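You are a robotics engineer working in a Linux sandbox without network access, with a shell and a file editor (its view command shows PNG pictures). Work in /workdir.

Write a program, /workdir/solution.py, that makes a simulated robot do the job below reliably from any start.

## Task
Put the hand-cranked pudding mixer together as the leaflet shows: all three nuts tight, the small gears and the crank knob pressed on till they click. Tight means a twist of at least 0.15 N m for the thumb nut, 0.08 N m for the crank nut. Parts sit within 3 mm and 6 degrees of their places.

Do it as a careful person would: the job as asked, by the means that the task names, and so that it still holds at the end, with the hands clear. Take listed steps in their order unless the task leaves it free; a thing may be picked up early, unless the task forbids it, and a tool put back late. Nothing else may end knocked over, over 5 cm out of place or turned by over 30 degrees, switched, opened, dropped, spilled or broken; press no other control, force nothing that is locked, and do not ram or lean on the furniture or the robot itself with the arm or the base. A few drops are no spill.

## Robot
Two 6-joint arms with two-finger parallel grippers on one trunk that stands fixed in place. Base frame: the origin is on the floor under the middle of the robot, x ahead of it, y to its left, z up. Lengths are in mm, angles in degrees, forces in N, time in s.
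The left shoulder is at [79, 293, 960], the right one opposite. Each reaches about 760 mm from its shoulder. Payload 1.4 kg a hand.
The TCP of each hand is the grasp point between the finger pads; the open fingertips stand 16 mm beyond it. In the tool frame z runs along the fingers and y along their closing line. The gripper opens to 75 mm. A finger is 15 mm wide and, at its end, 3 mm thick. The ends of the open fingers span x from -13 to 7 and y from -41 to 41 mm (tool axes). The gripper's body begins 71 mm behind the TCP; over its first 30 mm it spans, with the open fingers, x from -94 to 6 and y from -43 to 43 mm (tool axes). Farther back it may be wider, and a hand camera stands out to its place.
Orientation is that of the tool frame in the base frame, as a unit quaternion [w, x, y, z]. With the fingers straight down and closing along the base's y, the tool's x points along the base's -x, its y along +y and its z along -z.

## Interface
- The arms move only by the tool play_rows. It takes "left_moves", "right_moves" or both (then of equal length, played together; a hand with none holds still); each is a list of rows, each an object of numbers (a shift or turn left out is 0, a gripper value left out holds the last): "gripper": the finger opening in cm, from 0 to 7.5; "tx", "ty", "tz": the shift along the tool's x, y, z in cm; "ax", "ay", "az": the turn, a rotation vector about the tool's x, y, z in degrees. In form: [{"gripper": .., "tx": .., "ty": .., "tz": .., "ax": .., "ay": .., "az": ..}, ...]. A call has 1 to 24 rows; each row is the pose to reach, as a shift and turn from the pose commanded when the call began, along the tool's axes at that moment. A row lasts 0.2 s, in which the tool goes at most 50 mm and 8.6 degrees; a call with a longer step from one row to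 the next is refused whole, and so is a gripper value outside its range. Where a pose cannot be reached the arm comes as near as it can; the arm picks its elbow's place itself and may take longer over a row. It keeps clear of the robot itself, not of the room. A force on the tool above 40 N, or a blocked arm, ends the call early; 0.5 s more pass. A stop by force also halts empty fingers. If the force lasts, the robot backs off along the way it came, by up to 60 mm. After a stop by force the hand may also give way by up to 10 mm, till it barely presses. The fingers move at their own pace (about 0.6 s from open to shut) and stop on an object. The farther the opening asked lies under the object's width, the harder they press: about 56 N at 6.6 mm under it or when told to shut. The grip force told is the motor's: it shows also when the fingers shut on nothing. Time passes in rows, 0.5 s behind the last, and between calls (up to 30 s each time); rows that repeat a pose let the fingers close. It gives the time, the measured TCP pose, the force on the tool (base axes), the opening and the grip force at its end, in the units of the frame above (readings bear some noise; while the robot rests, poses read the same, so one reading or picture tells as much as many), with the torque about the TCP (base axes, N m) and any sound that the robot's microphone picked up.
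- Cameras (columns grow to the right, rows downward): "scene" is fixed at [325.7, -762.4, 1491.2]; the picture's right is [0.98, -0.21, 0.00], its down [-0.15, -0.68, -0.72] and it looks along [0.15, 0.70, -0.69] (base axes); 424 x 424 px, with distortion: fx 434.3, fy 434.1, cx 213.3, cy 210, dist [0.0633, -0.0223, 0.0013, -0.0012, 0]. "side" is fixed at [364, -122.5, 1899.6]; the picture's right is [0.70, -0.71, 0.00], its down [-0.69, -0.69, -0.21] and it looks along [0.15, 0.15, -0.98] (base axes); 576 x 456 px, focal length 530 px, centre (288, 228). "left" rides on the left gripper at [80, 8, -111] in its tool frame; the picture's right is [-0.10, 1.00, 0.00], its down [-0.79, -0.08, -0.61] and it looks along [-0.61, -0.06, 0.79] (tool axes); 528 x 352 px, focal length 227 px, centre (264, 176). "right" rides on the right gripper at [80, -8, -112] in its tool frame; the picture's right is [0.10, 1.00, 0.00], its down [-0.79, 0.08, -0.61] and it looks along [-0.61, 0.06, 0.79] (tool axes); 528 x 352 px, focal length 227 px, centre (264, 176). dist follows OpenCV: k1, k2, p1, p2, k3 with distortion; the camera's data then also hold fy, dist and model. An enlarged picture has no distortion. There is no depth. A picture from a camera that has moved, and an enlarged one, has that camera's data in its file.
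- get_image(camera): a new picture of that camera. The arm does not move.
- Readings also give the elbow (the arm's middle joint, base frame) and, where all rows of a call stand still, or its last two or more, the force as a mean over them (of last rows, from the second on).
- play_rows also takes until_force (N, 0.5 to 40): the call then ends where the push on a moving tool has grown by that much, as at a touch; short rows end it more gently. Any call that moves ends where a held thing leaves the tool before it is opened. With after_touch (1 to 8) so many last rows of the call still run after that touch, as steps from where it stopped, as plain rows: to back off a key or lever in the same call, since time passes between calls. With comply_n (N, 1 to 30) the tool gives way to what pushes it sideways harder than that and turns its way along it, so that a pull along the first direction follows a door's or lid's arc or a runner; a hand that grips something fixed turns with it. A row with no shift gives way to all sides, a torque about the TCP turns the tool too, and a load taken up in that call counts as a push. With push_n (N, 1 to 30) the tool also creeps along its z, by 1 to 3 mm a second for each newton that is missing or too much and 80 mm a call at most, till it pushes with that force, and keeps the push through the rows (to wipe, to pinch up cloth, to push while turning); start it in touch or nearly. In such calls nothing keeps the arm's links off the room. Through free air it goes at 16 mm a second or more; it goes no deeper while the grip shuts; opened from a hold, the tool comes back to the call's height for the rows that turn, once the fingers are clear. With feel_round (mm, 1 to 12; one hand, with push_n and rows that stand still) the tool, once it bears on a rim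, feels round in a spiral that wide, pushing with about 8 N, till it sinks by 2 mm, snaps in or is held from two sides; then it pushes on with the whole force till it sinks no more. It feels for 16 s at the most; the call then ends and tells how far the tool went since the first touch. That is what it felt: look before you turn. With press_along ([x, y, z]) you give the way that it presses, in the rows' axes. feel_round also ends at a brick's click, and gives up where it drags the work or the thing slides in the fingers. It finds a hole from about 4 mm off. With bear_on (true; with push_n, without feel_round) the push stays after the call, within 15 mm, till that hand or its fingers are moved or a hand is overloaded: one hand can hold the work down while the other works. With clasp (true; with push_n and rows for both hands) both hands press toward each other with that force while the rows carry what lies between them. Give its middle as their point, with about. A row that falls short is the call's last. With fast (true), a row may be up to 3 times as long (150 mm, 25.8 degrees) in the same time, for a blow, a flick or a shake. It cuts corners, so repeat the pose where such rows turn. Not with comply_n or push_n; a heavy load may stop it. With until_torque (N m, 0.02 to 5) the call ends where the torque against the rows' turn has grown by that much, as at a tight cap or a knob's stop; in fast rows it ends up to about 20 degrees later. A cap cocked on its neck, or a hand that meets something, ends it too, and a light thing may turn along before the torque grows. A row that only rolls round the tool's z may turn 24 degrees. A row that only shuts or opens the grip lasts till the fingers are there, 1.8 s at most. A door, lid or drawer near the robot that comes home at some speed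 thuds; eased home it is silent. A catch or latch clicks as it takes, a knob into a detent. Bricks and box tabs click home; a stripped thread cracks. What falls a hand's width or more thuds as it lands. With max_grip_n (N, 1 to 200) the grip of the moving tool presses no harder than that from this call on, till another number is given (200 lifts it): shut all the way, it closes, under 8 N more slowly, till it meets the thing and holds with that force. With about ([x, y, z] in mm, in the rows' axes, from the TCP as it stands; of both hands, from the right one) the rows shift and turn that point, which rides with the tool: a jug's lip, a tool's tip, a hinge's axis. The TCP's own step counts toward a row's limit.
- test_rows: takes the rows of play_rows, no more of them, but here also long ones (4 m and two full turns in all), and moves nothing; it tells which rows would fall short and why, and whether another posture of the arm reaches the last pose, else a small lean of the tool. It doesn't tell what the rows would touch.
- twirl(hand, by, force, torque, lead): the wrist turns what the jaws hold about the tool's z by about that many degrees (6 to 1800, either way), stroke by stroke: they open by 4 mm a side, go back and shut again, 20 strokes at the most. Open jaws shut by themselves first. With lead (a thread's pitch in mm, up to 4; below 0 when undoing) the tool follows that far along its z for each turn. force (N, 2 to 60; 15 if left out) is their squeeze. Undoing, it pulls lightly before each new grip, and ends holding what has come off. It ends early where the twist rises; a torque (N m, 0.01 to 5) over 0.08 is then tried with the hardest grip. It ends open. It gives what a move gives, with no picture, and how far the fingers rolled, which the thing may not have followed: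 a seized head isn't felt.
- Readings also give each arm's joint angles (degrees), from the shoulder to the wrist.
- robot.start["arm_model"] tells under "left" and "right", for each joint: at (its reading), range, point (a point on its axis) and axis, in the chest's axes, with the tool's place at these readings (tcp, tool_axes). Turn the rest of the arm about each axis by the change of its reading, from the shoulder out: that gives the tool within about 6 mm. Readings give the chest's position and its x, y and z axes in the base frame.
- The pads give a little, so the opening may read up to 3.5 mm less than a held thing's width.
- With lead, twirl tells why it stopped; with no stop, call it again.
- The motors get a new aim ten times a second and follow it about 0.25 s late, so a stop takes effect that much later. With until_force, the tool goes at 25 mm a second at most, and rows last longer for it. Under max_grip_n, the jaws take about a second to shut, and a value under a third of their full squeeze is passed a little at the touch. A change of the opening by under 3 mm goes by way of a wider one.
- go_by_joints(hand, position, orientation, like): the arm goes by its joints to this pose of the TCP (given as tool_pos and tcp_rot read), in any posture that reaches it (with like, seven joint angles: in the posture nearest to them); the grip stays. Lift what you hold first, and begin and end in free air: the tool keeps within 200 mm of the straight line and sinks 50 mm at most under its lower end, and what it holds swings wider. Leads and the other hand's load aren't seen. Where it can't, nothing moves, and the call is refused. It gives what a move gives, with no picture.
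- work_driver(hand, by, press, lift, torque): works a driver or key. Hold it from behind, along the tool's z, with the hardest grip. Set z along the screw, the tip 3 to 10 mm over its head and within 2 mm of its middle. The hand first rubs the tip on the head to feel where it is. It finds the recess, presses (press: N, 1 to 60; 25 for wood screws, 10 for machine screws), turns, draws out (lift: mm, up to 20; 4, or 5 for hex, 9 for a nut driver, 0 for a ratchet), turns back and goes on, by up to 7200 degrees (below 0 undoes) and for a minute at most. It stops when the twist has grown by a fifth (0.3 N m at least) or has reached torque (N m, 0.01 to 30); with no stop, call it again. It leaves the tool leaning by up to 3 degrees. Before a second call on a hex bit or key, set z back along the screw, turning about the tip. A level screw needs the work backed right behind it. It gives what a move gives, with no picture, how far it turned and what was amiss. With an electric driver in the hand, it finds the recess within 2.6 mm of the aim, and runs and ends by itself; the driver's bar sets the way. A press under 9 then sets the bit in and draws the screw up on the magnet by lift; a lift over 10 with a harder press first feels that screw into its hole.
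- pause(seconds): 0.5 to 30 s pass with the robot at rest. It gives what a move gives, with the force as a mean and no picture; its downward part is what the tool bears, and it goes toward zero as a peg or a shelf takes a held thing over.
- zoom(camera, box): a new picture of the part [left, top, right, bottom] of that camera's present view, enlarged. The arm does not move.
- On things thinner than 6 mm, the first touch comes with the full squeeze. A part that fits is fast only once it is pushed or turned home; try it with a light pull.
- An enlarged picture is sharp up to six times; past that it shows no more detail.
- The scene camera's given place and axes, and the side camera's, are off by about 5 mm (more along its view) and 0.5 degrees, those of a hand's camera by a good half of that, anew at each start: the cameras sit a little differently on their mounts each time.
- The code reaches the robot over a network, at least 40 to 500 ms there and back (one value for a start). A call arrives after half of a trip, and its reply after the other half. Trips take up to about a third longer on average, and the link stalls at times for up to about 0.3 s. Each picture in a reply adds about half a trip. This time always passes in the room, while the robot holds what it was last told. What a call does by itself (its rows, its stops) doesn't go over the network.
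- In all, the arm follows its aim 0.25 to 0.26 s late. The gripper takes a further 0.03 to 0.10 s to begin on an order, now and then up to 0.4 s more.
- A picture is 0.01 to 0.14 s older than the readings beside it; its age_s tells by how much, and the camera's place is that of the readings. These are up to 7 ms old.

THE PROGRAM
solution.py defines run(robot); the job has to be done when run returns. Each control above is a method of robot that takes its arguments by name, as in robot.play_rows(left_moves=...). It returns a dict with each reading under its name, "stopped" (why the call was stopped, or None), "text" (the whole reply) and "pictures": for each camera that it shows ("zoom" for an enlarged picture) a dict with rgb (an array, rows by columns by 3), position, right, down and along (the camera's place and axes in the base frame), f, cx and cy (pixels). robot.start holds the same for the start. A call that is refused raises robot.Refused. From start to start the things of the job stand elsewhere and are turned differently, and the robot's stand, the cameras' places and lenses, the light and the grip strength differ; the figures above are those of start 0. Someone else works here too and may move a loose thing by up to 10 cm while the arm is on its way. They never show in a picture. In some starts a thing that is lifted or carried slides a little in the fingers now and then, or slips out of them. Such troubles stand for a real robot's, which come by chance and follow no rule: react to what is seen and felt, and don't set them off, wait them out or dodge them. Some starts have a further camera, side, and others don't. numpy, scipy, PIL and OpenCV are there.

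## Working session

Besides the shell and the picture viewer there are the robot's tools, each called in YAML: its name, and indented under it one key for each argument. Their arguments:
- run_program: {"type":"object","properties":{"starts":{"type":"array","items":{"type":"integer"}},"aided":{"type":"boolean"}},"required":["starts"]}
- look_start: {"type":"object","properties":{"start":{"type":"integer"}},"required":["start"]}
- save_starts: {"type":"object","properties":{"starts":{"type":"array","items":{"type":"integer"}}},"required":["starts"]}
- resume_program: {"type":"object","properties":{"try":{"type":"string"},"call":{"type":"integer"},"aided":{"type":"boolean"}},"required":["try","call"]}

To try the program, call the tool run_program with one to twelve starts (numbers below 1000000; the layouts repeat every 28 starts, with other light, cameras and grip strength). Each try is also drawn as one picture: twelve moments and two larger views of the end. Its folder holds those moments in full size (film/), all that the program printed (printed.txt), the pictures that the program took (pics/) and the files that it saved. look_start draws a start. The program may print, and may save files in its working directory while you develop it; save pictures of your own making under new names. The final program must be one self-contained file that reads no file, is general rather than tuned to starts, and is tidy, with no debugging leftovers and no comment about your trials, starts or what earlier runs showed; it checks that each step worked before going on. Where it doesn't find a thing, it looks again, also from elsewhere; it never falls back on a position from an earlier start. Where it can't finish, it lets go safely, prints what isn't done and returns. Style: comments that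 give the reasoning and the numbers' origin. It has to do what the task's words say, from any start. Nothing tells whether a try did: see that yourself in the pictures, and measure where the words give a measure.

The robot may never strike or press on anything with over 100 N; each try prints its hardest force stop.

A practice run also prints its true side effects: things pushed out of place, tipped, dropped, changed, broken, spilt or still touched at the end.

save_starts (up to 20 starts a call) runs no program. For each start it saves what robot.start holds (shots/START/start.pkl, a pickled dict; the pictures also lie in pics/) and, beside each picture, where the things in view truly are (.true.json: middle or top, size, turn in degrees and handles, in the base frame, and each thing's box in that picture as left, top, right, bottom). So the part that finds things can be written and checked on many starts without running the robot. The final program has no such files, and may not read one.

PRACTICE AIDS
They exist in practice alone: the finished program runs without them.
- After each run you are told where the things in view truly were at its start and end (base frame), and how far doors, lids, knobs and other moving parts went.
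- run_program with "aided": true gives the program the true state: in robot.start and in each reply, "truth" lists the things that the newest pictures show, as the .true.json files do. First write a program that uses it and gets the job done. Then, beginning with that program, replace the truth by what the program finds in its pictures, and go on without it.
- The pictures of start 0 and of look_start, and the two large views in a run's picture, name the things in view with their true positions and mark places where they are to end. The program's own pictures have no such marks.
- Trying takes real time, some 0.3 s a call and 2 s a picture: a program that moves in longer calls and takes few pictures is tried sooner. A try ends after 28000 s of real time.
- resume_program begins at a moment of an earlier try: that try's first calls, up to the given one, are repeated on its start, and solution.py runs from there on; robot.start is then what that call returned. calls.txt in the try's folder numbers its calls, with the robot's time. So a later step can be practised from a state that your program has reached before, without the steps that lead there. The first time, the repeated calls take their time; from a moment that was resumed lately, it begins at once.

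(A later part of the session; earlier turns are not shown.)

```bash
cd /workdir; cat src/60_room.py src/65_plan.py src/70_sight.py
```

```text
# ======================================================================================
# Keeping clear: a height map of the table, and ways and viewpoints over it
# ======================================================================================

class Relief:
    """Heights of the things on the table, over a `level` that holds wherever nothing is known."""

    CELL, CORNER, CELLS = 2.0, np.array([0, -1000]), np.array([500, 1000])

    def __init__(self, things=(), level=TABLE):
        self.heights = {0: np.full(self.CELLS, level, np.float32)}
        solids = [apply(thing.T, corners) for thing in things for corners in thing.shape.hulls]
        for corners in sorted(solids, key=lambda corners: corners[:, 2].max()):
            outline = cv2.convexHull(self.cells(corners)[:, ::-1].astype(np.int32))
            cv2.fillConvexPoly(self.heights[0], outline, max(level, float(corners[:, 2].max())))

    def cells(self, points):
        return np.clip(np.round((points[..., :2] - self.CORNER) / self.CELL), 0, self.CELLS - 1).astype(int)

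    def under(self, points, beside=0):
        """The greatest height within `beside` mm of each point."""
        if beside not in self.heights:
            width = 2 * round(beside / self.CELL) + 1
            disc = cv2.getStructuringElement(cv2.MORPH_ELLIPSE, (width, width))
            self.heights[beside] = cv2.dilate(self.heights[0], disc)
        cells = self.cells(points)
        return self.heights[beside][cells[..., 0], cells[..., 1]]

    def room(self, points, beside):
        """The least height of the points over what lies within `beside` mm of them."""
        return float((points[..., 2] - self.under(points, beside)).min())


def in_own_way(arm, points):
    """Whether a hand there comes too near the robot's stand, its trunk or the arm's own foot.

    The numbers bound the poses that test_rows turns down."""
    x, y, z = points.T
    foot = np.hypot(x - arm.linkage.base[0], y - arm.linkage.base[1]) < 95
    return bool((((z < 875) & (x < 205)) | foot | ((y * arm.side < 150) & (x < 130))).any())


def body_of(arm, opening=None):
    """Points on the hand and what it holds, in the tool's frame."""
    points = hand_points(round(arm.opening if opening is None else opening), arm.side)
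    return np.r_[points, apply(arm.hold, arm.held.kind.points)] if arm.held else points


def straight(arm, A, B):
    """Joint readings along the straight line from pose A to pose B; None if it leaves the reach."""
    step = gap(B, A)
    count = math.ceil(max(norm(step[:3]) / 6, norm(step[3:]) / 2, 1))
    path = [arm.joints_for(nudged(A, step * k / count), spare=0.0) for k in range(count + 1)]
    return None if any(q is None for q in path) else path


def swing(a, b):
    """Joint readings from a to b, all joints moving evenly."""
    return list(np.linspace(a, b, math.ceil(np.abs(b - a).max() / 1.2) + 2))


def raised(arm, T, height):
    """Pose T lifted to that height, and drawn in toward the arm's base as far as its reach asks."""
    inward = unit((arm.linkage.base - T[:3, 3]) * [1, 1, 0])
    lift = max(height - T[2, 3], 0.0)
    for share in (0, 0.15, 0.3, 0.6, 1.0):
        high = shifted(T, lift * (UP + share * inward))
        if arm.joints_for(high, spare=0.5) is not None:
            return high
    return T


def way_to(arm, T, relief, margin, opening=None):
    """Three legs of joint readings that lead to pose T: up, across and down, as low as the margin allows.

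    Leaving and arriving, the hand may be nearer than the margin, but no nearer than it ends up."""
    start, body = arm.T, body_of(arm, max(arm.opening, opening or 0))

    def room(path, beside):
        places = [apply(arm.model(q), body) for q in path[::3] + path[-1:]]
        if any(in_own_way(arm, points) for points in places[1:-1]):
            return -math.inf
        return min(relief.room(points, beside) for points in places)

    # Where the even swing passes too near the robot, a stop halfway with the elbow opened helps.
    for bulge in (0, 25):
        for height in [-1000] + [max(start[2, 3], T[2, 3]) + more for more in (0, 20, 45, 80, 120, 180, 250)]:
            up, down = straight(arm, start, raised(arm, start, height)), straight(arm, raised(arm, T, height), T)
            if up is None:      # at the very edge of the reach
                up = [arm.linkage.joints(arm.read, nearest=True)]
            if down is None:
                continue
            halfway = (up[-1] + down[0]) / 2 + bulge * np.array([0, 0.5, -1, 0.3, 0, 0])
            across = swing(up[-1], halfway) + swing(halfway, down[0])
            if (arm.linkage.allows(halfway, 0) and room(across, 14) > margin
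                    and room(up, 2) > min(room(up[:1], 2) - 1, 4) and room(down, 2) > min(room(down[-1:], 2) - 1, 4)):
                return up, across, down
    raise Trouble(f"the {arm.name} arm has no clear way to {T[:3, 3].round()}")


def viewpoints(arm, point, distances, relief, margin, furthest):
    """Clear poses, as (pose, joints, turn, tilt), whose camera sees the point past the fingertips.

    No part of the hand goes beyond x = `furthest`, behind which the leaflet stands."""
    out = point - arm.linkage.base
    body, found = body_of(arm), []
    for distance in distances:
        # The fingers hide the lower half of the picture; this ray is the middle of the upper half.
        seen = arm.mount[:3, 3] + distance * np.array([-0.34, 0, 0.94])
        for turn in (0, -25, 25, -50, 50, -75, 75, -100, 100):
            for tilt in (0, -15, 15, 30, 45):
                R = facing(math.degrees(math.atan2(out[1], out[0])) + turn, tilt)
                T = pose(point - R @ seen, R)
                q = arm.joints_for(T, spare=6.0)
                # Nearer than 220 mm to the trunk, or far across it, the other arm would be in the way.
                if q is not None and T[0, 3] > 220 and -75 < q[0] * arm.side < 80:
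                    points = apply(T, body)
                    if relief.room(points, 14) > margin and points[:, 0].max() < furthest and not in_own_way(arm, points):
                        found.append((T, q, turn, tilt))
    return found


# ======================================================================================
# Planning: which hand takes a part how, so that it can also put it where it belongs
# ======================================================================================

class Grip:
    """A way to hold a part. hold: its pose in the tool's frame; gape: the opening next to it."""

    def __init__(self, kind, handle, turn, tilt, spare=14.0):
        point, self.width, _ = kind.handles[handle]
        self.kind, self.handle, self.tilt, self.gape = kind, handle, tilt, min(self.width + spare, 75.0)
        self.cost = abs(tilt) / 12 + 2.5 * (handle > 0) + 2 * (spare < 14)
        # A fingertip is a wedge whose end spans x = -4 to 6 at z = 15 to 16. The handle's upright
        # line leaves by that end, and one of these corners is the lowest point.
        R = facing(turn, tilt)
        tip = np.array([1 + 2.5 * math.sin(math.radians(tilt)), 0, 15])
        drop = -((np.array([[5.8, 0, 16], [-3, 0, 16]]) - tip) @ R[2]).min()
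        self.hold = inv(pose(point + drop * UP - R @ tip, R))
        # How high over its grip the hand waits: clear of a low part, and round a tall one's tip.
        self.rise = min(kind.height - point[2] + 14, 30.0)


@functools.lru_cache(None)
def grips_of(kind, makeshift):
    """The grips in which the hand is clear of the part itself. Beyond 56 degrees of tilt the
    camera hangs lower than any part."""
    tilts = (0, 10, 20, 30, 38, 45, 50, 53, 56)
    if makeshift:
        grips = [Grip(kind, handle, turn + more, tilt, 7.0) for handle, (_, _, turns) in enumerate(kind.handles)
                 for turn in turns for more in ((0, 7.5) if turns is ANY else (0,)) for tilt in (-24, -12) + tilts]
    else:
        grips = [Grip(kind, 0, turn, tilt) for turn in kind.handles[0][2] for tilt in tilts]
    thing = Thing(kind, upright([500, 0, TABLE]))
    relief = Relief([thing], 0)
    return [grip for grip in grips
            if relief.room(apply(thing.T @ inv(grip.hold), hand_points(round(grip.width + 16), 1)), 0) > 1]


def hover_over(arm, T, rise):
    """Where the hand waits and looks before it goes to pose T round a part: `rise` mm higher,
    and drawn back along the fingers if it must be."""
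    for back in (0.0, 0.5, 1.0):
        way = (1 - back) * UP - back * T[:3, 2]
        hover = shifted(T, rise * way / way[2])
        if arm.joints_for(shifted(hover, 6 * UP)) is not None:
            return hover
    return None


def strain(arm, T, opening, relief):
    """How awkward a pose of the hand is: 0 if not at all, None if it is out of the question."""
    q = arm.joints_for(T, spare=2.5)
    if q is None or not -80 < q[0] * arm.side < 85:
        return None
    hand = hand_points(round(opening), arm.side)
    points, tips = apply(T, hand), hand[:, 2] > -25
    if relief.room(points[tips], 0) < 1 or relief.room(points[~tips], 6) < 3 or in_own_way(arm, points):
        return None
    cramped = sum(relief.room(points[tips], beside) < 1 or relief.room(points[~tips], 2 * beside + 4) < 7
                  for beside in (2, 4, 8))
    spare = min((q - arm.linkage.LOW).min(), (arm.linkage.HIGH - q).min())
    return 1.2 * cramped + max(0, 12 - spare) / 4 + abs(q[5]) / 200


class Move:
    """An arm takes a part in a grip and brings it to the pose `goal`."""

    def __init__(self, cost, arm, grip, goal=None):
        self.cost, self.arm, self.grip, self.goal = cost, arm, grip, goal


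def takings(arms, kind, T, relief, makeshift=False):
    """The ways to take a part that stands at T, best first; the relief is that of all else."""
    found = []
    for arm in arms:
        for grip in grips_of(kind, makeshift):
            tool = T @ inv(grip.hold)
            cost = strain(arm, tool, grip.gape, relief)
            if cost is not None:
                hover = hover_over(arm, tool, grip.rise)
                if hover is not None and strain(arm, hover, grip.gape, relief) is not None:
                    found.append(Move(cost + grip.cost, arm, grip))
    return sorted(found, key=lambda move: move.cost)


def bringing(takes, goals, rise, relief):
    """The best of those ways that also brings the part down on one of the goals from `rise` mm above."""
    best, tried = None, set()
    for take in takes:
        if best and best.cost <= take.cost:
            break
        if take.grip.kind.spins is ANY:       # then all headings of the hand come to the same
            if (take.arm, take.grip.tilt) in tried:
                continue
            tried.add((take.arm, take.grip.tilt))
        for goal in goals:
            tool = goal @ inv(take.grip.hold)
            cost = strain(take.arm, tool, take.grip.gape, relief)
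            if cost is not None and (not best or take.cost + cost < best.cost):
                if take.arm.joints_for(shifted(tool, rise * UP)) is not None:
                    best = Move(take.cost + cost, take.arm, take.grip, goal)
    return best


def spun(seats, spins):
    return [seat @ upright([0, 0, 0], spin) for seat in seats for spin in spins]


def reach_of(arms, point):
    """The arm that is nearest to a point, and its distance as seen from above."""
    return min(((norm((point - arm.linkage.base)[:2]), arm) for arm in arms), key=lambda pair: pair[0])[::-1]


def rim_grips():
    """Poses of the tool, in the bowl's frame, with a finger on either side of its wall.

    The wall leans out by 12 degrees, and its middle is at radius 90 where the fingertips come."""
    return [upright([0, 0, 0], round_by) @ pose([90, 0, 73], rot([0, 11.9, 0]) @ facing(flip, tilt)) @ pose([-1, 0, -15])
            for round_by in range(0, 360, 15) if 40 < round_by % 180 < 140 for flip in (90, -90) for tilt in (0, 15)]


def slide_poses(A, B):
    step = gap(B, A)
    count = math.ceil(max(norm(step[:3]) / 15, abs(step[5]) / 7, 1))
    return [nudged(A, step * k / count) for k in range(count + 1)]


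def swept_by(poses, things):
    """Those of the things that the bowl would touch, or come to stand too near to, on its slide.

    Low things only meet its foot; but where it ends, the hand must be able to reach them."""
    middles = np.array([T[:2, 3] for T in poses])
    ears = np.array([apply(T, [way * STUD, 0, 0])[:2] for T in poses for way in (-1, 1)])
    found = []
    for thing in things:
        points = apply(thing.T, thing.kind.rim)[:, None, :2]
        from_middle = np.linalg.norm(points - middles, axis=2)
        if thing.kind.handles:
            tall = thing.kind.height > 60
            near = from_middle.min() < (108 if tall else 97) or from_middle[:, -1].min() < 112
            near |= tall and np.linalg.norm(points - ears, axis=2).min() < 38
            near &= from_middle[:, 1:].min() < from_middle[:, 0].min() + 1 or tall
        else:
            near = from_middle[:, 1:].min() < min(88, from_middle[:, 0].min())
        if near:
            found.append(thing)
    return found


# ======================================================================================
# Finding the things
# ======================================================================================

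class Lookout:
    """Knows where the things are, by looking at them."""

    def __init__(self, robot):
        self.robot = robot
        self.arms = [Arm(robot, "left"), Arm(robot, "right")]
        self.things, self.bowl = [], None
        self.mounted = []       # the parts that are on the bowl, and go where it goes
        self.surveyed = False
        self.furthest = 700.0

    def relief(self, but=()):
        # Until the table has been surveyed, something as tall as the bowl may stand anywhere.
        things = [thing for thing in self.things if thing not in but]
        return Relief(things, TABLE if self.surveyed else TABLE + 125)

    def go(self, arm, T, opening=None):
        for other in self.arms:
            if other is not arm:
                self.park(other)
        arm.follow(way_to(arm, T, self.relief([arm.held]), 15, opening), opening)

    def park(self, arm):
        """Out to the side and high up, clear of the other arm and of the cameras' view."""
        T = pose(arm.linkage.base + [150, 190 * arm.side, 30], facing(50 * arm.side))
        if norm(arm.T[:3, 3] - T[:3, 3]) > 60:
            arm.follow(way_to(arm, T, self.relief([arm.held]), 15))

    def bowl_guesses(self, views):
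        """Likely places of the bowl: green patches with its round outline."""
        poses = poses_at(np.arange(250, 850, 6), np.arange(-600, 600, 6), [TABLE], [0])
        scores = np.zeros(len(poses))
        for view in views:
            points, tangents, weights = view.outline(self.bowl.shape, upright([550, 0, TABLE]))
            wall = np.abs(np.hypot(points[:, 0], points[:, 1]) - 84) < 12
            red, green, blue = view.blurred(1.5).transpose(2, 0, 1) + 10
            mint = ((green > 1.08 * red) & (green > blue)).astype(np.float32)
            mint = cv2.GaussianBlur(mint, (0, 0), 40 * view.scale([550, 0, TABLE]))
            share = sample(mint, view.pixels(poses[:, :3, 3] + 55 * UP))
            outline = view.agreement((points[wall], tangents[wall], weights[wall]), poses, 4, 80)
            scores = np.maximum(scores, (outline + 0.5 * share) * view.shows(poses[:, :3, 3] + 55 * UP))
        return [T for T, _ in peaks(poses, scores, 3, 80)]

    def sight_bowl(self, view, yaw_known):
        """Fit the bowl in a view whose direction may be 9 degrees off."""
        shape, fits = self.bowl.shape, []
        yaws = [0] if yaw_known else range(0, 180, 10)
        swings = np.array([view.T @ pose(R=rot([x, y, 0])) @ inv(view.T)
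                           for x in np.arange(-9, 9.1, 0.6) for y in np.arange(-9, 9.1, 0.6)])
        for yaw in yaws:
            T = self.bowl.T @ upright([0, 0, 0], yaw)
            scores = view.agreement(view.outline(shape, T), swings @ T, 2.5)
            fits += [(score, T) for T, score in peaks(swings @ T, scores, 2, 4)]
        fits = [fit([view], shape, T, [20, 20, 20, 4, 4, 6], reach=reach)
                for _, T in sorted(fits, key=lambda pair: -pair[0])[:4] for reach in (4, 9)]
        best = max(fits, key=lambda found: found.score)
        # The rim's two edges are 3.7 mm apart, and a fit can take one for the other.
        tries = [fit([view], shape, shifted(best.T, 3 * way * axis), [20, 20, 20, 4, 4, 6], reach=2)
                 for axis in view.T[:3, :3].T for way in (-1, 1)]
        return max(tries + [best], key=lambda found: found.score)

    def learn_arms(self):
        """Find the bowl, and learn the arms' errors by seeing it from postures that differ a lot."""
        for arm in self.arms:
            self.park(arm)
        fixed = [View(self.robot.get_image(camera=name)["pictures"][name])
                 for name in ("scene", "side") if name in self.robot.start["pictures"]]
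        self.bowl = Thing(BOWL, upright([550, 0, TABLE]))
        guesses, sightings = self.bowl_guesses(fixed), []
        self.bowl.T = guesses.pop(0)
        for arm in sorted(self.arms, key=lambda arm: norm(arm.linkage.base - self.bowl.T[:3, 3])):
            used, pictures, seen = [], [], 0
            while seen < 6:
                if len(used) > 14:
                    raise Trouble(f"the {arm.name} hand's camera does not find the bowl")
                middle = self.bowl.T[:3, 3] + 50 * UP
                options = viewpoints(arm, middle, (300, 380), self.relief(), 15, middle[0] + 100)
                if used:
                    T, q, _, _ = max(options, key=lambda o: min(norm((o[1] - q) * [2, 1, 1, 1, 1, 0.5]) for q in used))
                else:
                    T, q, _, _ = min(options, key=lambda o: abs(o[2]) + abs(o[3] - 15))
                used.append(q)
                self.go(arm, T, 75)
                view = arm.picture()
                pictures.append(view)
                found = self.sight_bowl(view, bool(sightings))
                if found.score > 0.45:
                    close = arm.picture(apply(found.T, self.bowl.shape.corners), 6)
                    arm.compare_mount()
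                    found = fit([close], self.bowl.shape, close.T @ inv(view.T) @ found.T, [10, 10, 10, 3, 3, 3])
                    view = close
                debug("cal", arm.name, q.round(), round(found.score, 2), found.T[:3, 3].round(1))
                if found.score < 0.55:
                    if not sightings and guesses:
                        self.bowl.T, used = guesses.pop(0), []
                    continue
                if not sightings:
                    self.bowl.T = upright([*found.T[:2, 3], TABLE], yaw_of(found.T))
                turn = np.kron(np.eye(2), view.T[:3, :3])
                # Neighbouring edge samples err alike, so a fit is less sure than its sum says.
                covariance = 9 * np.linalg.inv(turn.T @ found.info @ turn + 0.01 * np.eye(6))
                q = arm.linkage.joints(view.told @ inv(arm.told_mount), nearest=True)
                sightings.append((arm, q, inv(view.T) @ found.T, covariance))
                seen += 1
                if seen in (1, 6):
                    score = arm.find_mount(pictures)
                    debug("mount", round(score, 2), gap(arm.mount, arm.told_mount).round(2))
                self.bowl.T, misfits = calibrate(self.arms, sightings, self.bowl.T)
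            debug(arm.errors.round(2), np.round(misfits, 1), self.bowl.T[:3, 3].round(1))
        self.things.append(self.bowl)
        self.furthest = self.bowl.T[0, 3] + 100

    # ---- close looks ----

    def blockers(self, view, point, but=()):
        """The (shape, pose) of the things that may stand between the camera and a point."""
        found, sight = [], (point - view.eye)[:2]
        for thing in self.things:
            if thing not in but and not any(thing is arm.held for arm in self.arms):
                offset = (thing.T[:3, 3] - view.eye)[:2]
                nearest = sight * np.clip(offset @ sight / (sight @ sight), 0, 1)
                if norm(offset - nearest) < np.abs(thing.shape.corners[:, :2]).max() + 70:
                    found.append((thing.shape, thing.T))
        return found

    def search(self, view, thing, radius, swing=12.0):
        """The best fit of a standing thing within `radius` mm and `swing` degrees of its pose."""
        x, y, z = thing.T[:3, 3]
        blockers = self.blockers(view, thing.T[:3, 3], [thing])
        extent = np.abs(thing.shape.corners[:, :2]).max()
        swing, step = min(swing, thing.kind.period / 2), max(1.0, radius / 12)
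        steps = np.arange(-radius, radius + 0.1, step)
        yaws = np.linspace(-swing, swing, 2 * math.ceil(math.radians(swing) * extent / step / 1.5) + 1)
        poses = poses_at(x + steps, y + steps, [z], yaw_of(thing.T) + yaws)
        level = upright([x, y, z], yaw_of(thing.T))
        scores = view.agreement(view.outline(thing.shape, level, blockers), poses, 0.7 * step)
        spread = [4, 4, 1.2, 0.4, 0.4, 6 if thing.kind.period else 0.01]
        fits = [fit([view], thing.shape, T, spread, blockers, reach=1.5 * step) for T, _ in peaks(poses, scores, 2, 3)]
        return max(fits + [Fit(thing.T)], key=lambda found: found.score)

    def look_at(self, arm, thing, radius=7.0):
        """A close look at a standing thing from where the hand is."""
        view = arm.picture(apply(thing.T, thing.shape.corners), radius + 2)
        found = self.search(view, thing, radius)
        debug("look", thing.kind.name, round(found.score, 2), gap(found.T, thing.T))
        if found.score > 0.45:
            thing.T = found.T
        return found.score > 0.45

    def mixer(self):
        """The bowl with what is on it, as one shape. The beaters are loose, and are left out."""
        back = inv(self.bowl.T)
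        return Group([(thing.shape, back @ thing.T) for thing in [self.bowl] + self.mounted if thing.kind is not BEATER])

    def shift_mixer(self, T):
        for thing in self.mounted:
            thing.T = T @ inv(self.bowl.T) @ thing.T
        self.bowl.T = T

    def sight_mixer(self, views, reach=4.0):
        level = upright([*self.bowl.T[:2, 3], TABLE], yaw_of(self.bowl.T))
        found = fit(views, self.mixer(), self.bowl.T, [5, 5, 2, 0.5, 0.5, 3], reach=reach, anchor=level)
        debug("mixer", round(found.score, 2), gap(found.T, self.bowl.T), found.T[2, 3].round(1))
        if found.score > 0.45:
            self.shift_mixer(found.T)
        return found.score > 0.45

    def sight_held(self, arm, view):
        """Measure how the part lies in the fingers. It can only slide and turn in the plane between them."""
        view, shape = view.moved(arm.mount), arm.held.shape
        fingers = [(finger_shape(arm.opening + 1.6, edges=False), np.eye(4))]
        spread = [1, 1, 1, 2, 2, 2]
        best = fit([view], shape, arm.hold, spread, fingers)
        pads, poses = pose([0, 0, 10]), []
        for turn in np.arange(-32, 33, 4):
            turned = pads @ pose(R=rot([0, turn, 0])) @ inv(pads) @ arm.hold
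            poses.append(poses_at(np.arange(-12, 13, 2), [0], np.arange(-10, 21, 2), [0]) @ turned)
        poses = np.concatenate(poses)
        scores = view.agreement(view.outline(shape, arm.hold, fingers), poses, 1.2)
        for T, _ in peaks(poses, scores, 3, 3):
            slid = fit([view], shape, T, [3, 1, 3, 2, 4, 4], fingers, 3)
            slid = fit([view], shape, slid.T, spread, fingers)
            if slid.score > best.score + 0.05:
                best = slid
        debug("held", round(best.score, 2), gap(best.T, arm.hold), arm.opening)
        if best.score > 0.4:
            arm.hold = best.T
        return best.score > 0.4
```

```bash
cd /workdir; cat src/80_hands.py src/85_mixer.py
```

```text
# ======================================================================================
# Taking, carrying and putting down
# ======================================================================================

def levelled(T, yaw=None):
    return upright(T[:3, 3], yaw_of(T) if yaw is None else yaw)


class Handler(Lookout):

    def __init__(self, robot):
        super().__init__(robot)
        self.reserved = []      # outlines on the table within which nothing may be put down
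        self.known_table = None

    def loose(self):
        return [thing for thing in self.things if thing.kind.handles and thing not in self.mounted]

    def on_table(self, point):
        """How far inside the stretch that is known to be table a point lies: things stood all round it."""
        if self.known_table is None:
            feet = [apply(thing.T, thing.kind.rim) for thing in self.things if thing is not self.bowl]
            self.known_table = cv2.convexHull(np.concatenate(feet)[:, :2].astype(np.float32))
        return cv2.pointPolygonTest(self.known_table, (float(point[0]), float(point[1])), True)

    # ---- one part ----

    def pick(self, thing, arm, grip):
        """Take a standing part. The hand keeps its planned heading where the part is round."""
        yaw = yaw_of(thing.T) if thing.kind.spins is ANY else None

        def tool():
            return levelled(thing.T, yaw) @ inv(grip.hold)

        self.go(arm, hover_over(arm, tool(), grip.rise), grip.gape)
        arm.approach(hover_over(arm, tool(), grip.rise))
        if not self.look_at(arm, thing):
            raise Trouble(f"the {thing.kind.name} is not where it was")
        arm.approach(hover_over(arm, tool(), grip.rise))
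        arm.move(tool(), pace=8)
        debug("down", gap(arm.T, tool()))
        self.look_at(arm, thing, 3)
        for _ in range(2):
            miss = gap(arm.T, tool())
            if norm(miss[:2]) > 1.8 or abs(miss[2]) > 1.5:
                arm.play([nudged(arm.aim, -0.7 * miss)])
                debug("down", gap(arm.T, tool()))
        arm.play([arm.aim] * 2, 0)
        debug("shut", gap(arm.T, tool()), arm.opening, arm.reply[arm.name + "_grip_force"])
        if not grip.width - 4.5 < arm.opening < grip.width + 2:
            raise Trouble(f"the fingers did not get hold of the {thing.kind.name}")
        hold = inv(arm.T) @ thing.T
        # The fingers have drawn the handle to the middle between them.
        arm.held, arm.hold = thing, shifted(hold, [0, -apply(hold, thing.kind.handles[grip.handle][0])[1], 0])
        arm.move(hover_over(arm, tool(), 15), pace=6)
        view = arm.picture(apply(arm.T @ arm.hold, thing.shape.corners), 5)
        self.sight_held(arm, view)

    def let_go(self, arm, grip):
        thing = arm.held
        thing.T, arm.held = arm.T @ arm.hold, None
        arm.play([arm.aim] * 2, grip.gape)
        arm.move(hover_over(arm, arm.T, grip.rise), pace=8)

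    def put_down(self, arm, grip, T):
        thing, tool = arm.held, T @ inv(arm.hold)
        self.go(arm, shifted(tool, 12 * UP))
        arm.approach(shifted(tool, 8 * UP), 2)
        arm.move(shifted(tool, -2 * UP), pace=2.5)
        debug("put", gap(arm.T, tool), arm.force)
        self.let_go(arm, grip)
        thing.T = upright([*thing.T[:2, 3], T[2, 3]], yaw_of(thing.T))
        self.look_at(arm, thing)

    def ways_to_take(self, thing):
        """The best ways to take a part; whatever is in the way of all of them is set aside first."""
        for _ in range(3):
            relief = self.relief([thing])
            takes = takings(self.arms, thing.kind, thing.T, relief)
            if not takes or takes[0].cost > 6.5:
                takes = sorted(takes + takings(self.arms, thing.kind, thing.T, relief, True), key=lambda move: move.cost)
            if takes:
                return takes
            others = sorted((other for other in self.loose() if other is not thing),
                            key=lambda other: norm(other.T[:3, 3] - thing.T[:3, 3]))[:5]
            for blocker in others + [None]:
                relief = self.relief([thing] + ([blocker] if blocker else others))
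                takes = takings(self.arms, thing.kind, thing.T, relief, True)
                if takes:
                    break
            else:
                break
            hand = apply(thing.T @ inv(takes[0].grip.hold), hand_points(75, 1))
            self.reserved.append(cv2.convexHull(hand[:, :2].astype(np.float32)))
            try:
                self.set_aside(blocker or others[0])
            finally:
                self.reserved.pop()
        raise Trouble(f"no hand can take the {thing.kind.name}")

    def spots(self, thing, wanted, relief):
        """Free places for a part, best first: handy for the arm that works at `wanted`."""
        arm, found = reach_of(self.arms, wanted)[0], []
        middle = (thing.kind.rim.min(0) + thing.kind.rim.max(0)) / 2
        for x in range(280, 640, 20):
            for y in range(-700, 701, 20):
                spot = np.array([x, y, 0.0])
                floor = float(relief.under(spot))
                if floor < TABLE + 5 and self.on_table(spot) > 25 and norm(apply(thing.T, middle)[:2] - spot[:2]) > 30:
                    far = norm((spot - arm.linkage.base)[:2])
                    cost = max(far - 420, 300 - far, 0) / 30 + norm((spot - wanted)[:2]) / 400
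                    found.append((cost + 0.8 * sum(relief.under(spot, beside) > floor + 9 for beside in (44, 60)), spot + floor * UP))
        return sorted(found, key=lambda pair: pair[0]), middle

    def set_aside(self, thing, goals=None, wanted=None):
        """Put a part on a free and handy spot, turned as nearly as may be like one of the goals."""
        takes, relief = self.ways_to_take(thing), self.relief([thing])
        wanted = goals[0][:3, 3] if goals else self.workplace[:3, 3]
        spots, middle = self.spots(thing, wanted, relief)
        best, tried = None, 0
        for cost, spot in spots:
            if best and (best.cost < cost + takes[0].cost + 0.5 or tried > 12):
                break
            poses = [upright(spot, yaw_of(thing.T) + spin) @ pose(-middle) for spin in ANY]
            poses = [T for T in poses if self.is_free(thing, T, relief)]
            tried += bool(poses)
            for T in poses if goals and thing.kind.spins is not ANY else [None] * bool(poses):
                askew = 0 if T is None else min(abs(wrap(yaw_of(T) - yaw_of(goal))) for goal in goals) / 30
                move = bringing(takes[:60], poses if T is None else [T], 25, relief)
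                if move and (not best or move.cost + cost + askew < best.cost):
                    best = Move(move.cost + cost + askew, move.arm, move.grip, move.goal)
        if not best:
            raise Trouble(f"there is no place to put the {thing.kind.name}")
        debug("ASIDE", thing.kind.name, thing.T[:3, 3].round(), best.arm.name, best.grip.tilt, best.grip.handle, round(best.cost, 1), best.goal[:3, 3].round(), round(yaw_of(best.goal)))
        self.carry(thing, best, lambda goal: self.put_down(best.arm, best.grip, goal))

    def is_free(self, thing, T, relief):
        rim = apply(T, thing.kind.rim)
        if relief.under(apply(T, thing.kind.points), 14).max() > T[2, 3] + 0.5 or min(map(self.on_table, rim[::4])) < 5:
            return False
        return not any(cv2.pointPolygonTest(outline, (float(x), float(y)), True) > -12
                       for outline in self.reserved for x, y, _ in rim[::2])

    def carry(self, thing, move, then):
        """Take the part; a round one may end turned otherwise, so that the hand's heading is as planned."""
        self.pick(thing, move.arm, move.grip)
        goal = move.goal
        if thing.kind.spins is ANY:
            goal = levelled(goal, yaw_of(goal @ inv(move.grip.hold) @ move.arm.hold))
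        return then(goal)

    def align(self, arm, seat, above, looks=2, away=np.zeros(3)):
        """Bring the held part to `above` mm over its seat (a pose in the bowl's frame), by sight."""
        def tool():
            return shifted(self.bowl.T @ seat, above * UP) @ inv(arm.hold)

        for k in range(looks):
            arm.approach(tool(), 2, away)
            self.sight_both(arm)
            debug("align", gap(arm.T @ arm.hold, shifted(self.bowl.T @ seat, above * UP)), arm.lag)
        arm.approach(tool(), 1, away)

    def sight_both(self, arm):
        """See the held part and the mixer from the same place, so that the arm's errors cancel."""
        wide = arm.picture()
        close = arm.picture(apply(arm.T @ arm.hold, arm.held.shape.corners), 12)
        wide.T = close.T
        self.sight_held(arm, close)
        wide.cover = close.cover = arm.cover()
        self.sight_mixer([wide, close])

    # ---- the bowl ----

    def choose_workplace(self):
        """Where the bowl should stand, so that an upright hand can turn all three nuts."""
        start, others, options = levelled(self.bowl.T), [t for t in self.things if t is not self.bowl], []
        for dx in range(-260, 1, 15):
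            for dy in range(-120, 121, 15):
                for turn in range(-90, 91, 15):
                    T = nudged(start, np.array([dx, dy, 0, 0, 0, turn]))
                    far = [reach_of(self.arms, apply(T, [x, 0, 0]))[1] for x in (-STUD, 0, STUD)]
                    other = max(norm((T[:3, 3] - arm.linkage.base)[:2]) for arm in self.arms)
                    cost = sum(max(r - 430, 330 - r, 0) for r in far) / 14 + max(other - 500, 0) / 40
                    if self.on_table(T[:3, 3]) > 35:
                        options.append((cost + math.hypot(dx, dy) / 200 + abs(turn) / 50, T))
        best = None
        for cost, T in sorted(options, key=lambda pair: pair[0]):
            if best and best[0] <= cost:
                break
            swept = swept_by(slide_poses(start, T), others)
            if all(thing.kind.handles for thing in swept):
                cost += sum(2.0 if thing.kind in (BEATER, BRIDGE, LID) else 0.8 for thing in swept)
                if (not best or cost < best[0]) and self.rim_grip(T, swept):
                    best = cost, T, swept
        if not best:
            raise Trouble("there is no place within reach for the bowl")
        debug("WORKPLACE", round(best[0], 1), start[:3, 3].round(), best[1][:3, 3].round(), round(yaw_of(best[1])), [t.kind.name for t in best[2]])
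        return best[1]

    def rim_grip(self, T, but=()):
        """The best (arm, pose of the tool on the bowl) for sliding the bowl to T."""
        relief, poses, found = self.relief([self.bowl, *but]), slide_poses(levelled(self.bowl.T), T), []
        for arm in self.arms:
            for grip in rim_grips():
                if arm.joints_for(shifted(poses[0] @ grip, 45 * UP)) is not None:
                    costs = [strain(arm, P @ grip, 30, relief) for P in poses[:-1:4] + poses[-1:]]
                    if None not in costs:
                        # Pulled by the point that leads, the bowl follows without twisting the grip.
                        leads = unit(poses[0][:3, :3] @ (grip[:3, 3] * [1, 1, 0])) @ unit(T[:3, 3] - poses[0][:3, 3])
                        found.append((max(costs) - leads, arm, grip))
        return min(found, key=lambda option: option[0])[1:] if found else None

    def bring_bowl(self):
        self.workplace = self.choose_workplace()
        poses = slide_poses(levelled(self.bowl.T), self.workplace)
        track = np.concatenate([apply(T, at_height(ring(112), 0)) for T in poses] + [apply(poses[-1], BOWL.rim)])
        self.reserved.append(cv2.convexHull(track[:, :2].astype(np.float32)))
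        for thing in sorted(swept_by(poses, self.loose()), key=lambda thing: thing.T[0, 3]):
            self.set_aside(thing)
        self.reserved.pop()
        arm, grip = self.rim_grip(self.workplace)

        def tool(back=0):
            return levelled(self.bowl.T) @ grip @ pose([0, 0, -back])

        self.go(arm, tool(35), 30)
        arm.approach(tool(35))
        self.sight_mixer([arm.picture()], 6)
        arm.approach(tool(30))
        arm.move(tool(), pace=8)
        arm.play([arm.aim] * 2, 0)
        debug("rim", arm.opening, gap(arm.T, tool()))
        held = inv(arm.T) @ self.bowl.T
        self.workplace[2, 3] = self.bowl.T[2, 3]
        path = slide_poses(levelled(self.bowl.T), self.workplace)
        aims = [arm.aim]
        for T in path:
            aims += between(aims[-1], arm.aim_for(shifted(T @ grip, 1.0 * UP)), 8)
        arm.play(aims[1:] + aims[-1:])
        debug("slid", arm.opening, arm.force, gap(arm.T @ held, self.workplace))
        self.bowl.T = levelled(arm.T @ held)
        arm.play([arm.aim] * 2, 30)
        arm.move(arm.T @ pose([0, 0, -35]), pace=8)
        self.sight_mixer([arm.picture()], 8)


# ======================================================================================
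# Putting the mixer together
# ======================================================================================

class Fitter(Handler):

    def fetch(self, kind, seats, rise, steepest=90):
        """Take a part of that kind so that it can be brought down on one of the seats (poses in the
        bowl's frame) from `rise` mm above. Returns the arm, its grip and the seat."""
        for hop in range(5):
            goals, options = spun([self.bowl.T @ seat for seat in seats], kind.spins), []
            things = [thing for thing in self.loose() if thing.kind is kind]
            for thing in things:
                relief = self.relief([thing])
                takes = [take for take in takings(self.arms, kind, thing.T, relief) if take.grip.tilt <= steepest]
                move = bringing(takes, goals, rise, relief)
                options += [(move, thing)] if move else []
            move, thing = min(options, key=lambda pair: pair[0].cost, default=(None, None))
            if move and move.cost < 9 + 3 * hop:
                debug("FETCH", kind.name, thing.T[:3, 3].round(), move.arm.name, move.grip.tilt, round(move.cost, 1))
                return move.arm, move.grip, self.carry(thing, move, lambda goal: levelled(inv(self.bowl.T) @ goal))
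            self.set_aside(thing or min(things, key=lambda thing: reach_of(self.arms, thing.T[:3, 3])[1]), goals)
        raise Trouble(f"no hand can bring the {kind.name} to its place")

    def offset(self, arm, seat):
        """The held part's shift and turn from its seat."""
        return gap(arm.T @ arm.hold, self.bowl.T @ seat)

    def lower(self, arm, seat, above, pace=2.0):
        arm.move(shifted(self.bowl.T @ seat, above * UP) @ inv(arm.hold), pace)
        debug("  lower", above, self.offset(arm, seat), arm.force)

    def insert(self, arm, seat, entry, away=np.zeros(3)):
        """Get the held part started on its pin, which it meets `entry` mm over the seat."""
        for attempt in range(8):
            self.align(arm, seat, entry + 5, 1 if attempt else 2, away)
            self.lower(arm, seat, entry - 7)
            self.sight_both(arm)
            debug("  at", self.offset(arm, seat), "true", truth_near(self, arm.held.kind, seat))
            if self.offset(arm, seat)[2] < entry - 3:
                return
            debug("STUCK")
            arm.play(arm.line(shifted(arm.aim, 12 * UP), 4))
        raise Trouble(f"the {arm.held.kind.name} does not go on")

    def winding(self, seat, kind):
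        """The arm, its grip and the longest run of the hand's headings in which it can hold a nut on its stud."""
        relief, best = self.relief(), None
        for tilt in (0, 10, 20, 30):
            grip = Grip(kind, 1, 0, tilt, 10)
            for arm in self.arms:
                out = self.bowl.T[:3] @ seat[:, 3] - arm.linkage.base
                run, middle = [], math.degrees(math.atan2(out[1], out[0]))
                for yaw in middle + np.arange(-120, 121, 10):
                    tool = levelled(self.bowl.T @ seat, yaw) @ inv(grip.hold)
                    fits = strain(arm, tool, grip.gape, relief) is not None and all(
                        arm.joints_for(shifted(tool, up * UP), 6) is not None for up in (0, 25))
                    run = run + [yaw] if fits else []
                    if len(run) > 1 and (not best or len(run) - tilt / 4 > best[0]):
                        best = len(run) - tilt / 4, arm, grip, run[-1], run[0]
        if not best:
            raise Trouble(f"no hand can turn the {kind.name}")
        return best[1:]

    def wind(self, nut, seat, start, torque):
        """Screw a nut, which rests on its thread `start` mm over the seat, down and tight."""
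        arm, grip, first, last = self.winding(seat, nut.kind)
        debug("WIND", arm.name, grip.tilt, first, last)

        def tool(yaw, above):
            return shifted(levelled(self.bowl.T @ seat, yaw), above * UP) @ inv(grip.hold)

        def sweep(a, b, above, pace, **options):
            aims = [arm.aim]
            for yaw in np.linspace(a, b, math.ceil(abs(b - a) / pace) + 1)[1:]:
                aims += between(aims[-1], arm.aim_for(tool(yaw, above)), 20)
            stopped = arm.play(aims[1:], **options)
            return stopped, a + wrap(yaw_of(arm.T @ grip.hold) - (a + b) / 2) + (b - a) / 2

        def look():
            view = arm.picture()
            self.sight_mixer([view])
            self.look_at(arm, nut, 2)
            return (inv(self.bowl.T @ seat) @ nut.T)[2, 3]

        height = start
        self.go(arm, tool(first, height + 20), grip.gape)
        arm.approach(tool(first, height + 20))
        look()
        arm.move(tool(first, height), pace=6)
        for stroke in range(24):
            arm.play([arm.aim], 0, max_grip_n=14)
            stopped, yaw = sweep(first, last, height - 3, 7, until_torque=0.08)
            debug("  stroke", stroke, round(first - yaw), stopped, arm.opening, arm.reply[arm.name + "_moment"])
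            height = max(height - 1.25 * (first - yaw) / 360, 0)
            arm.play([arm.aim], grip.gape)
            sweep(yaw, first, height, 7)
            arm.settle()
            nut.T = shifted(levelled(self.bowl.T @ seat, yaw_of(nut.T)), height * UP)
            debug("  height", round(height, 1), round(look(), 1), truth_near(self, nut.kind, seat))
            if stopped:
                break
        for _ in range(3):
            arm.play([arm.aim], 0, max_grip_n=30)
            stopped, yaw = sweep(first, first - 30, -2, 2, until_torque=torque)
            debug("  tighten", round(first - yaw), stopped, arm.opening, arm.reply[arm.name + "_moment"])
            arm.play([arm.aim], grip.gape)
            sweep(yaw, first, 0, 7)
            arm.settle()
            debug("  height", round(look(), 1), truth_near(self, nut.kind, seat))
            if stopped:
                break
        arm.play(arm.line(arm.aim_for(tool(first, 25)), 8), max_grip_n=200)
```

```bash
cd /workdir; cat dev/tap.py dev/state.py dev/truth.py dev/e1.py dev/pics.py dev/collect.py dev/offline.py; ls runs runs/027_start2; cat runs/027_start2/debug.txt | head -40
```

```text
import pickle, time
np.set_printoptions(suppress=True, linewidth=200, precision=2)
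def debug(*a):
    with open('debug.txt','a') as f: print(*a,file=f)
class Tap:
    """records calls"""
    def __init__(s, robot):
        s._r = robot; s.start = s.start0 = robot.start; s.Refused = robot.Refused; s.log = [('start', {}, None)]; s.truth = robot.start.get('truth'); s.before=0
        s.seen=list(s.truth or []); s.pics=0
    def __getattr__(s, name):
        f = getattr(s._r, name)
        def g(**kw):
            try: r = f(**kw)
            except s.Refused as e:
                debug('REFUSED',name,e); raise
            s.log.append((name, kw, None))
            extra=[l for l in r['text'].split('\n') if not any(k in l for k in('time:','_tool_pos','_tcp_rot','_contact_force','_moment','_grip_','_joint angles','_elbow','chest','joints allow','mean force','.png','age_s'))]
            if extra and name not in('get_image','zoom'): debug('   >>',len(s.log)-1+s.before,name,' | '.join(extra)[:400])
            if r.get('truth'):
                s.truth = r['truth']; names={t['name'] for t in s.truth}
                s.seen=list(s.truth)+[t for t in s.seen if t['name'] not in names]
            s.last=r
            return r
        return g
import base64, zlib
KINDS={k.name:k for k in PARTS+(BOWL,LID_TRAY,GEAR_TRAY)}
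def dump(L,tag):
    th=L.things
    d=dict(things=[(t.kind.name,t.T) for t in th],mounted=[th.index(t) for t in L.mounted],
        start={k:L.robot.start0[k] for k in('arm_model','chest position')},
        arms=[dict({k:getattr(a,k) for k in('errors','aim','lag','tries','mount','told_mount','hold')},held=th.index(a.held) if a.held else None) for a in L.arms],
        attrs={k:v for k,v in vars(L).items() if isinstance(v,(int,float,bool,np.ndarray,np.floating))})
    n=len(L.robot.log)-1+L.robot.before
    d['calls']=n; pickle.dump(d,open(f'state_{tag}.pkl','wb')); debug('== STATE',tag,'call',n)
def restore(cls,robot,blob):
    d=pickle.loads(zlib.decompress(base64.b64decode(blob)))
    st=dict(robot._r.pause(seconds=0.5)); st.update(d['start'])
    st['pictures']={n:robot._r.get_image(camera=n)['pictures'][n] for n in('left','right')}
    robot.start=robot.start0=st; robot.before=d['calls']+3
    L=cls(robot); L.things=[Thing(KINDS[n],pose(T[:3,3],Rotation.from_matrix(T[:3,:3]).as_matrix())) for n,T in d['things']]; L.mounted=[L.things[i] for i in d['mounted']]
    L.bowl=[t for t in L.things if t.kind is BOWL][0]; vars(L).update(d['attrs'])
    for a,s in zip(L.arms,d['arms']):
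        vars(a).update(s); a.held=None if s['held'] is None else L.things[s['held']]; a.told_mounts=[a.told_mount]
    return L
def truth_of(L,kind,near=None):
    """true pose relative to the bowl of the things of that kind (centre offset, tilt)"""
    T=L.robot.seen; b=[t for t in T if t['name']=='mixer bowl'][0]; B=inv(upright(np.array(b['centre'])-[0,0,56],b['yaw']))
    return [(apply(B,t['centre']).round(1).tolist(),round(wrap(t['yaw']-b['yaw'])),t['tilt'],t['foot_top_z']) for t in T if NAMES.get(t['name']) is kind]
def aided_things(L):
    tr=[t for t in L.robot.seen if t['name'] in NAMES]; b=[t for t in tr if t['name']=='mixer bowl'][0]
    off=L.bowl.T[:3,3]+56*UP-b['centre']
    if abs(wrap(yaw_of(L.bowl.T)-b['yaw']))>90: L.bowl.T=L.bowl.T@upright([0,0,0],180)
    th=[true_thing(t,off) for t in tr if t is not b]; have={t.kind for t in th}
    lay=min(LAYOUTS.values(),key=lambda l:norm(np.array(l['bowl'][:2])-b['centre'][:2])+norm(np.array(l['bridge'][:2])-[t for t in tr if t['name']=='gear bridge'][0]['centre'][:2]))
    for k in(LID_TRAY,GEAR_TRAY):
        if k not in have: x,y,yaw=lay[k.name]; th.append(Thing(k,upright([x+off[0],y+off[1],TABLE],yaw)))
    L.things=[L.bowl]+th; L.surveyed=True
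def truth_near(L,kind,seat):
    T=L.robot.seen; b=[t for t in T if t['name']=='mixer bowl'][0]
    yaw=b['yaw']+np.clip(wrap(yaw_of(L.bowl.T)-b['yaw'],180),-.5,.5)+180*(abs(wrap(yaw_of(L.bowl.T)-b['yaw']))>90)
    S=upright(np.array(b['centre'])-[0,0,56],yaw)@seat
    c=[(gap(shifted(true_thing(t).T,(t['centre'][2]-t['size'][2]/2-t['foot_top_z'][0])*UP),S),t) for t in T if NAMES.get(t['name']) is kind]
    if not c: return None
    g,t=min(c,key=lambda p:norm(p[0][:3]))
    return g[:3].round(1).tolist(),round(g[5]),'tilt',t['tilt'],'yaw',t['yaw'],'bowl',b['yaw'],b['tilt']
def refresh(L):
    L.robot.get_image(camera='scene')
    b=[t for t in L.robot.seen if t['name']=='mixer bowl'][0]; off=L.bowl.T[:3,3]+56*UP-b['centre']
    for t in L.robot.seen:
        if t['name'] in NAMES and NAMES[t['name']].handles and t['foot_top_z'][0]<726:
            n=true_thing(t,off); c=[x for x in L.loose() if x.kind is n.kind]
            x=min(c,key=lambda x:norm(x.T[:3,3]-n.T[:3,3]))
            if norm(x.T[:3,3]-n.T[:3,3])>8: debug('refresh',n.kind.name,x.T[:3,3],n.T[:3,3]); x.T=n.T
def fetch(L,*a):
    try: return L.fetch(*a)
    except Trouble as e:
        debug(e); refresh(L); return L.fetch(*a)
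NAMES={'mixer bowl':BOWL,'wire beater':BEATER,'gear bridge':BRIDGE,'large gear':LARGE_GEAR,'gear cover':COVER,'crank arm':CRANK,'splash lid':LID,'small gear':SMALL_GEAR,'thumb nut':THUMB_NUT,'crank nut':CRANK_NUT,'crank knob':KNOB,'grey lid tray':LID_TRAY,'grey gear tray':GEAR_TRAY}
def true_thing(t,off=(0,0,0)):
    k=NAMES[t['name']]; c={CRANK:[22,0,0],LID:[0,64,0]}.get(k,[0,0,0])
    return Thing(k,upright([*(np.array(t['centre'])+off)[:2],t['foot_top_z'][0]],t['yaw'])@pose(-np.array(c,float)))
def complete(things):
    """add the tray that the truth leaves out"""
    kinds=[t.kind for t in things]; bowl=things[kinds.index(BOWL)]
    if LID_TRAY not in kinds:
        br=things[kinds.index(BRIDGE)]; things.append(Thing(LID_TRAY,upright([*apply(br.T,[0,105.5,0])[:2],TABLE],yaw_of(br.T))))
    if GEAR_TRAY not in kinds:
        things.append(Thing(GEAR_TRAY,upright([min((448,498,548),key=lambda x:abs(x+95-bowl.T[0,3])),bowl.T[1,3]-290,TABLE],-90)))
    return things
def simple(L,kind,seats,entry,clear,tag):
    arm,grip,seat=L.fetch(kind,seats,clear+18)
    L.go(arm,shifted(L.bowl.T@seat,(entry+12)*UP)@inv(arm.hold))
    L.align(arm,seat,entry+4); dump(L,tag+'_aligned')
    if L.lower(arm,seat,entry-6)>entry-3: debug('STUCK'); dump(L,tag+'_stuck'); raise Trouble('stuck')
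    L.lower(arm,seat,-3,3); th=arm.held
    L.let_go(arm,grip); L.mounted.append(th); th.T=L.bowl.T@seat
    v=arm.picture(); L.sight_mixer([v]); L.look_at(arm,th,3); debug('true',truth_of(L,kind)); dump(L,tag)
    return seat
def run(robot):
    robot=Tap(robot); L=Fitter(robot); L.learn_arms(); aided_things(L); dump(L,'cal')
    L.bring_bowl(); dump(L,'slid')
    seats=[pose([w*SOCKET,0,7]) for w in(1,-1)]
    for k in range(2):
        s=simple(L,BEATER,seats,20,83,f'beater{k}'); seats=[x for x in seats if norm(x[:3,3]-s[:3,3])>5]
    simple(L,BRIDGE,[pose([0,0,90])],22,22,'bridge')
exec(open('/workdir/dev/orb.py').read())
KK={k.name:k for k in PARTS+(BOWL,LID_TRAY,GEAR_TRAY)}
def load(path):
    d=json.load(open(path+'.json')); d['rgb']=np.array(Image.open(path+'.png').convert('RGB')); return View(d)
def world(path,start,cls=Fitter):
    st=pickle.load(open(path,'rb')); r=type('R',(),{})(); r.start=pickle.load(open(f'/workdir/shots/{start}/start.pkl','rb')); r.start.update(st['start'])
    L=cls(r); L.things=[Thing(KK[n],T) for n,T in st['things']]; L.mounted=[L.things[i] for i in st['mounted']]
    L.bowl=[t for t in L.things if t.kind is BOWL][0]; vars(L).update(st['attrs'])
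    for a,s in zip(L.arms,st['arms']):
        vars(a).update(s); a.held=None if s['held'] is None else L.things[s['held']]
    return L
def view_of(a,path,opening):
    v=load(path); a.read=v.told@inv(a.told_mount); a.opening=opening; v.T=a.T@a.mount; v.cover=a.cover(); return v
def debug(*a): print(*a)
def pack(v): return dict(rgb=v.rgb,f=v.f,cx=v.centre[0]+.5,cy=v.centre[1]+.5,position=v.T[:3,3],right=v.T[:3,0],down=v.T[:3,1],along=v.T[:3,2])
def run(robot):
    robot=Tap(robot); out=dict(survey=[],orbit=[],truth={})
    def note():
        for t in robot.truth: out['truth'][t['name'],tuple(t['centre'][:2])]=t
    try:
        L=Lookout(robot); note(); t0=time.time(); L.learn_arms(); debug(time.time()-t0); note()
        out['bowl']=L.bowl.T; out['mount']={a.name:a.mount for a in L.arms}
        for arm in L.arms:
            for y in (0,230,460,690):
                for x in (330,500,670):
                    p=np.array([x,(y-115+230*(arm.side<0)*0+115)*arm.side,TABLE])
                    o=viewpoints(arm,p,(300,360,430),L.relief(),15,L.furthest)
                    if not o: debug('no view',p); continue
                    T=min(o,key=lambda o:abs(o[2])*.3+abs(o[3])+.3*norm(apply(o[0],arm.mount[:3,3])-p))[0]
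                    L.go(arm,T); v=arm.picture(); note(); out['survey'].append((arm.name,pack(v)))
                    for box in([0,0,264,176],[264,0,528,176]):
                        pic=robot.zoom(camera=arm.name,box=box)['pictures']['zoom']
                        out['survey'].append((arm.name,pack(View(pic,arm.truly(camera_pose(pic)@inv(arm.told_mount))@arm.mount))))
        done=set(); off=L.bowl.T[:3,3]+56*UP-[t for t in out['truth'].values() if 'bowl' in t['name']][0]['centre']; out['off']=off
        for t in sorted(out['truth'].values(),key=lambda t:(t['centre'][1]>0,t['centre'][0])):
            if t['name'] in done or 'leaflet' in t['name'] or 'bowl' in t['name']: continue
            done.add(t['name']); p=np.array(t['centre'])+off; arm=L.arms[0 if p[1]>0 else 1]
            big='tray' in t['name']
            o=viewpoints(arm,p,(230,280,340,400) if not big else (380,450),L.relief(),15,L.furthest); used=[]
            pts=apply(upright(p,t['yaw']),lattice(-np.array(t['size'])/2,np.array(t['size'])/2,999))
            for k in range(3 if big else 6):
                if not o: break
                D=[apply(x[0],arm.mount[:3,3])-p for x in o]
                if not used: i=int(np.argmax([unit(d)[2]-norm(d)/2000 for d in D]))
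                else: i=int(np.argmax([min(norm(unit(d)-u) for u in used)-norm(d)/1500 for d in D]))
                used.append(unit(D[i])); L.go(arm,o[i][0]); v=arm.picture(pts,4); out['orbit'].append((arm.name,pack(v),t))
    finally:
        pickle.dump(out,open('out.pkl','wb'))
import sys; sys.path.insert(0,'/workdir/dev')
from lib import *
import lib,time
def debug(*a): print('   ',*a)
lib.debug=debug
K={k.name:k for k in PARTS+(BOWL,LID_TRAY,GEAR_TRAY)}
class R: pass
def world(s,cls=Handler):
    l=pickle.load(open('/workdir/dev/layouts.pkl','rb'))[s]
    r=R(); r.start=pickle.load(open(f'/workdir/shots/{s}/start.pkl','rb')); L=cls(r)
    L.things=[Thing(K[n],T) for n,T in l]; L.bowl=[t for t in L.things if t.kind is BOWL][0]; L.surveyed=True
    return L
runs:
002_start0
003_start0
004_start0
005_start2
006_start10
006_start15
006_start2
006_start5
006_start8
006_start9
007_start10
007_start2
008_start2
008_start5
009_start0
009_start13
009_start15
009_start2
010_start0
010_start15
011_start0
012_start2
012_start5
013_start5
014_start5
015_start5
016_start2
016_start7
017_start2
018_start2
019_start7
020_start2
021_start2
022_start2
023_start2
024_start2
025_start2
026_start2
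027_start2

runs/027_start2:
calls.txt
debug.txt
film
film.png
pics
printed.txt
solution.py
hex 0.6316722427400425 [-1.01  0.76  0.63 -0.48  0.12  0.03] ([1.0, 0.0, 0.0], 120, 'tilt', 0, 'yaw', 17.0, 'bowl', -103.0, 0)
hex -0.05052571006743278
FETCH crank arm [ 563. -398.  720.] right 20 1.8
look crank arm 0.07 [ 6.49 -4.71 -1.12  0.7   0.11 13.79]
the crank arm is not where it was
FETCH crank arm [ 563. -398.  720.] right 20 1.8
look crank arm 0.05 [ 6.31 -4.76  0.44 -0.04 -0.07 -7.85]
```

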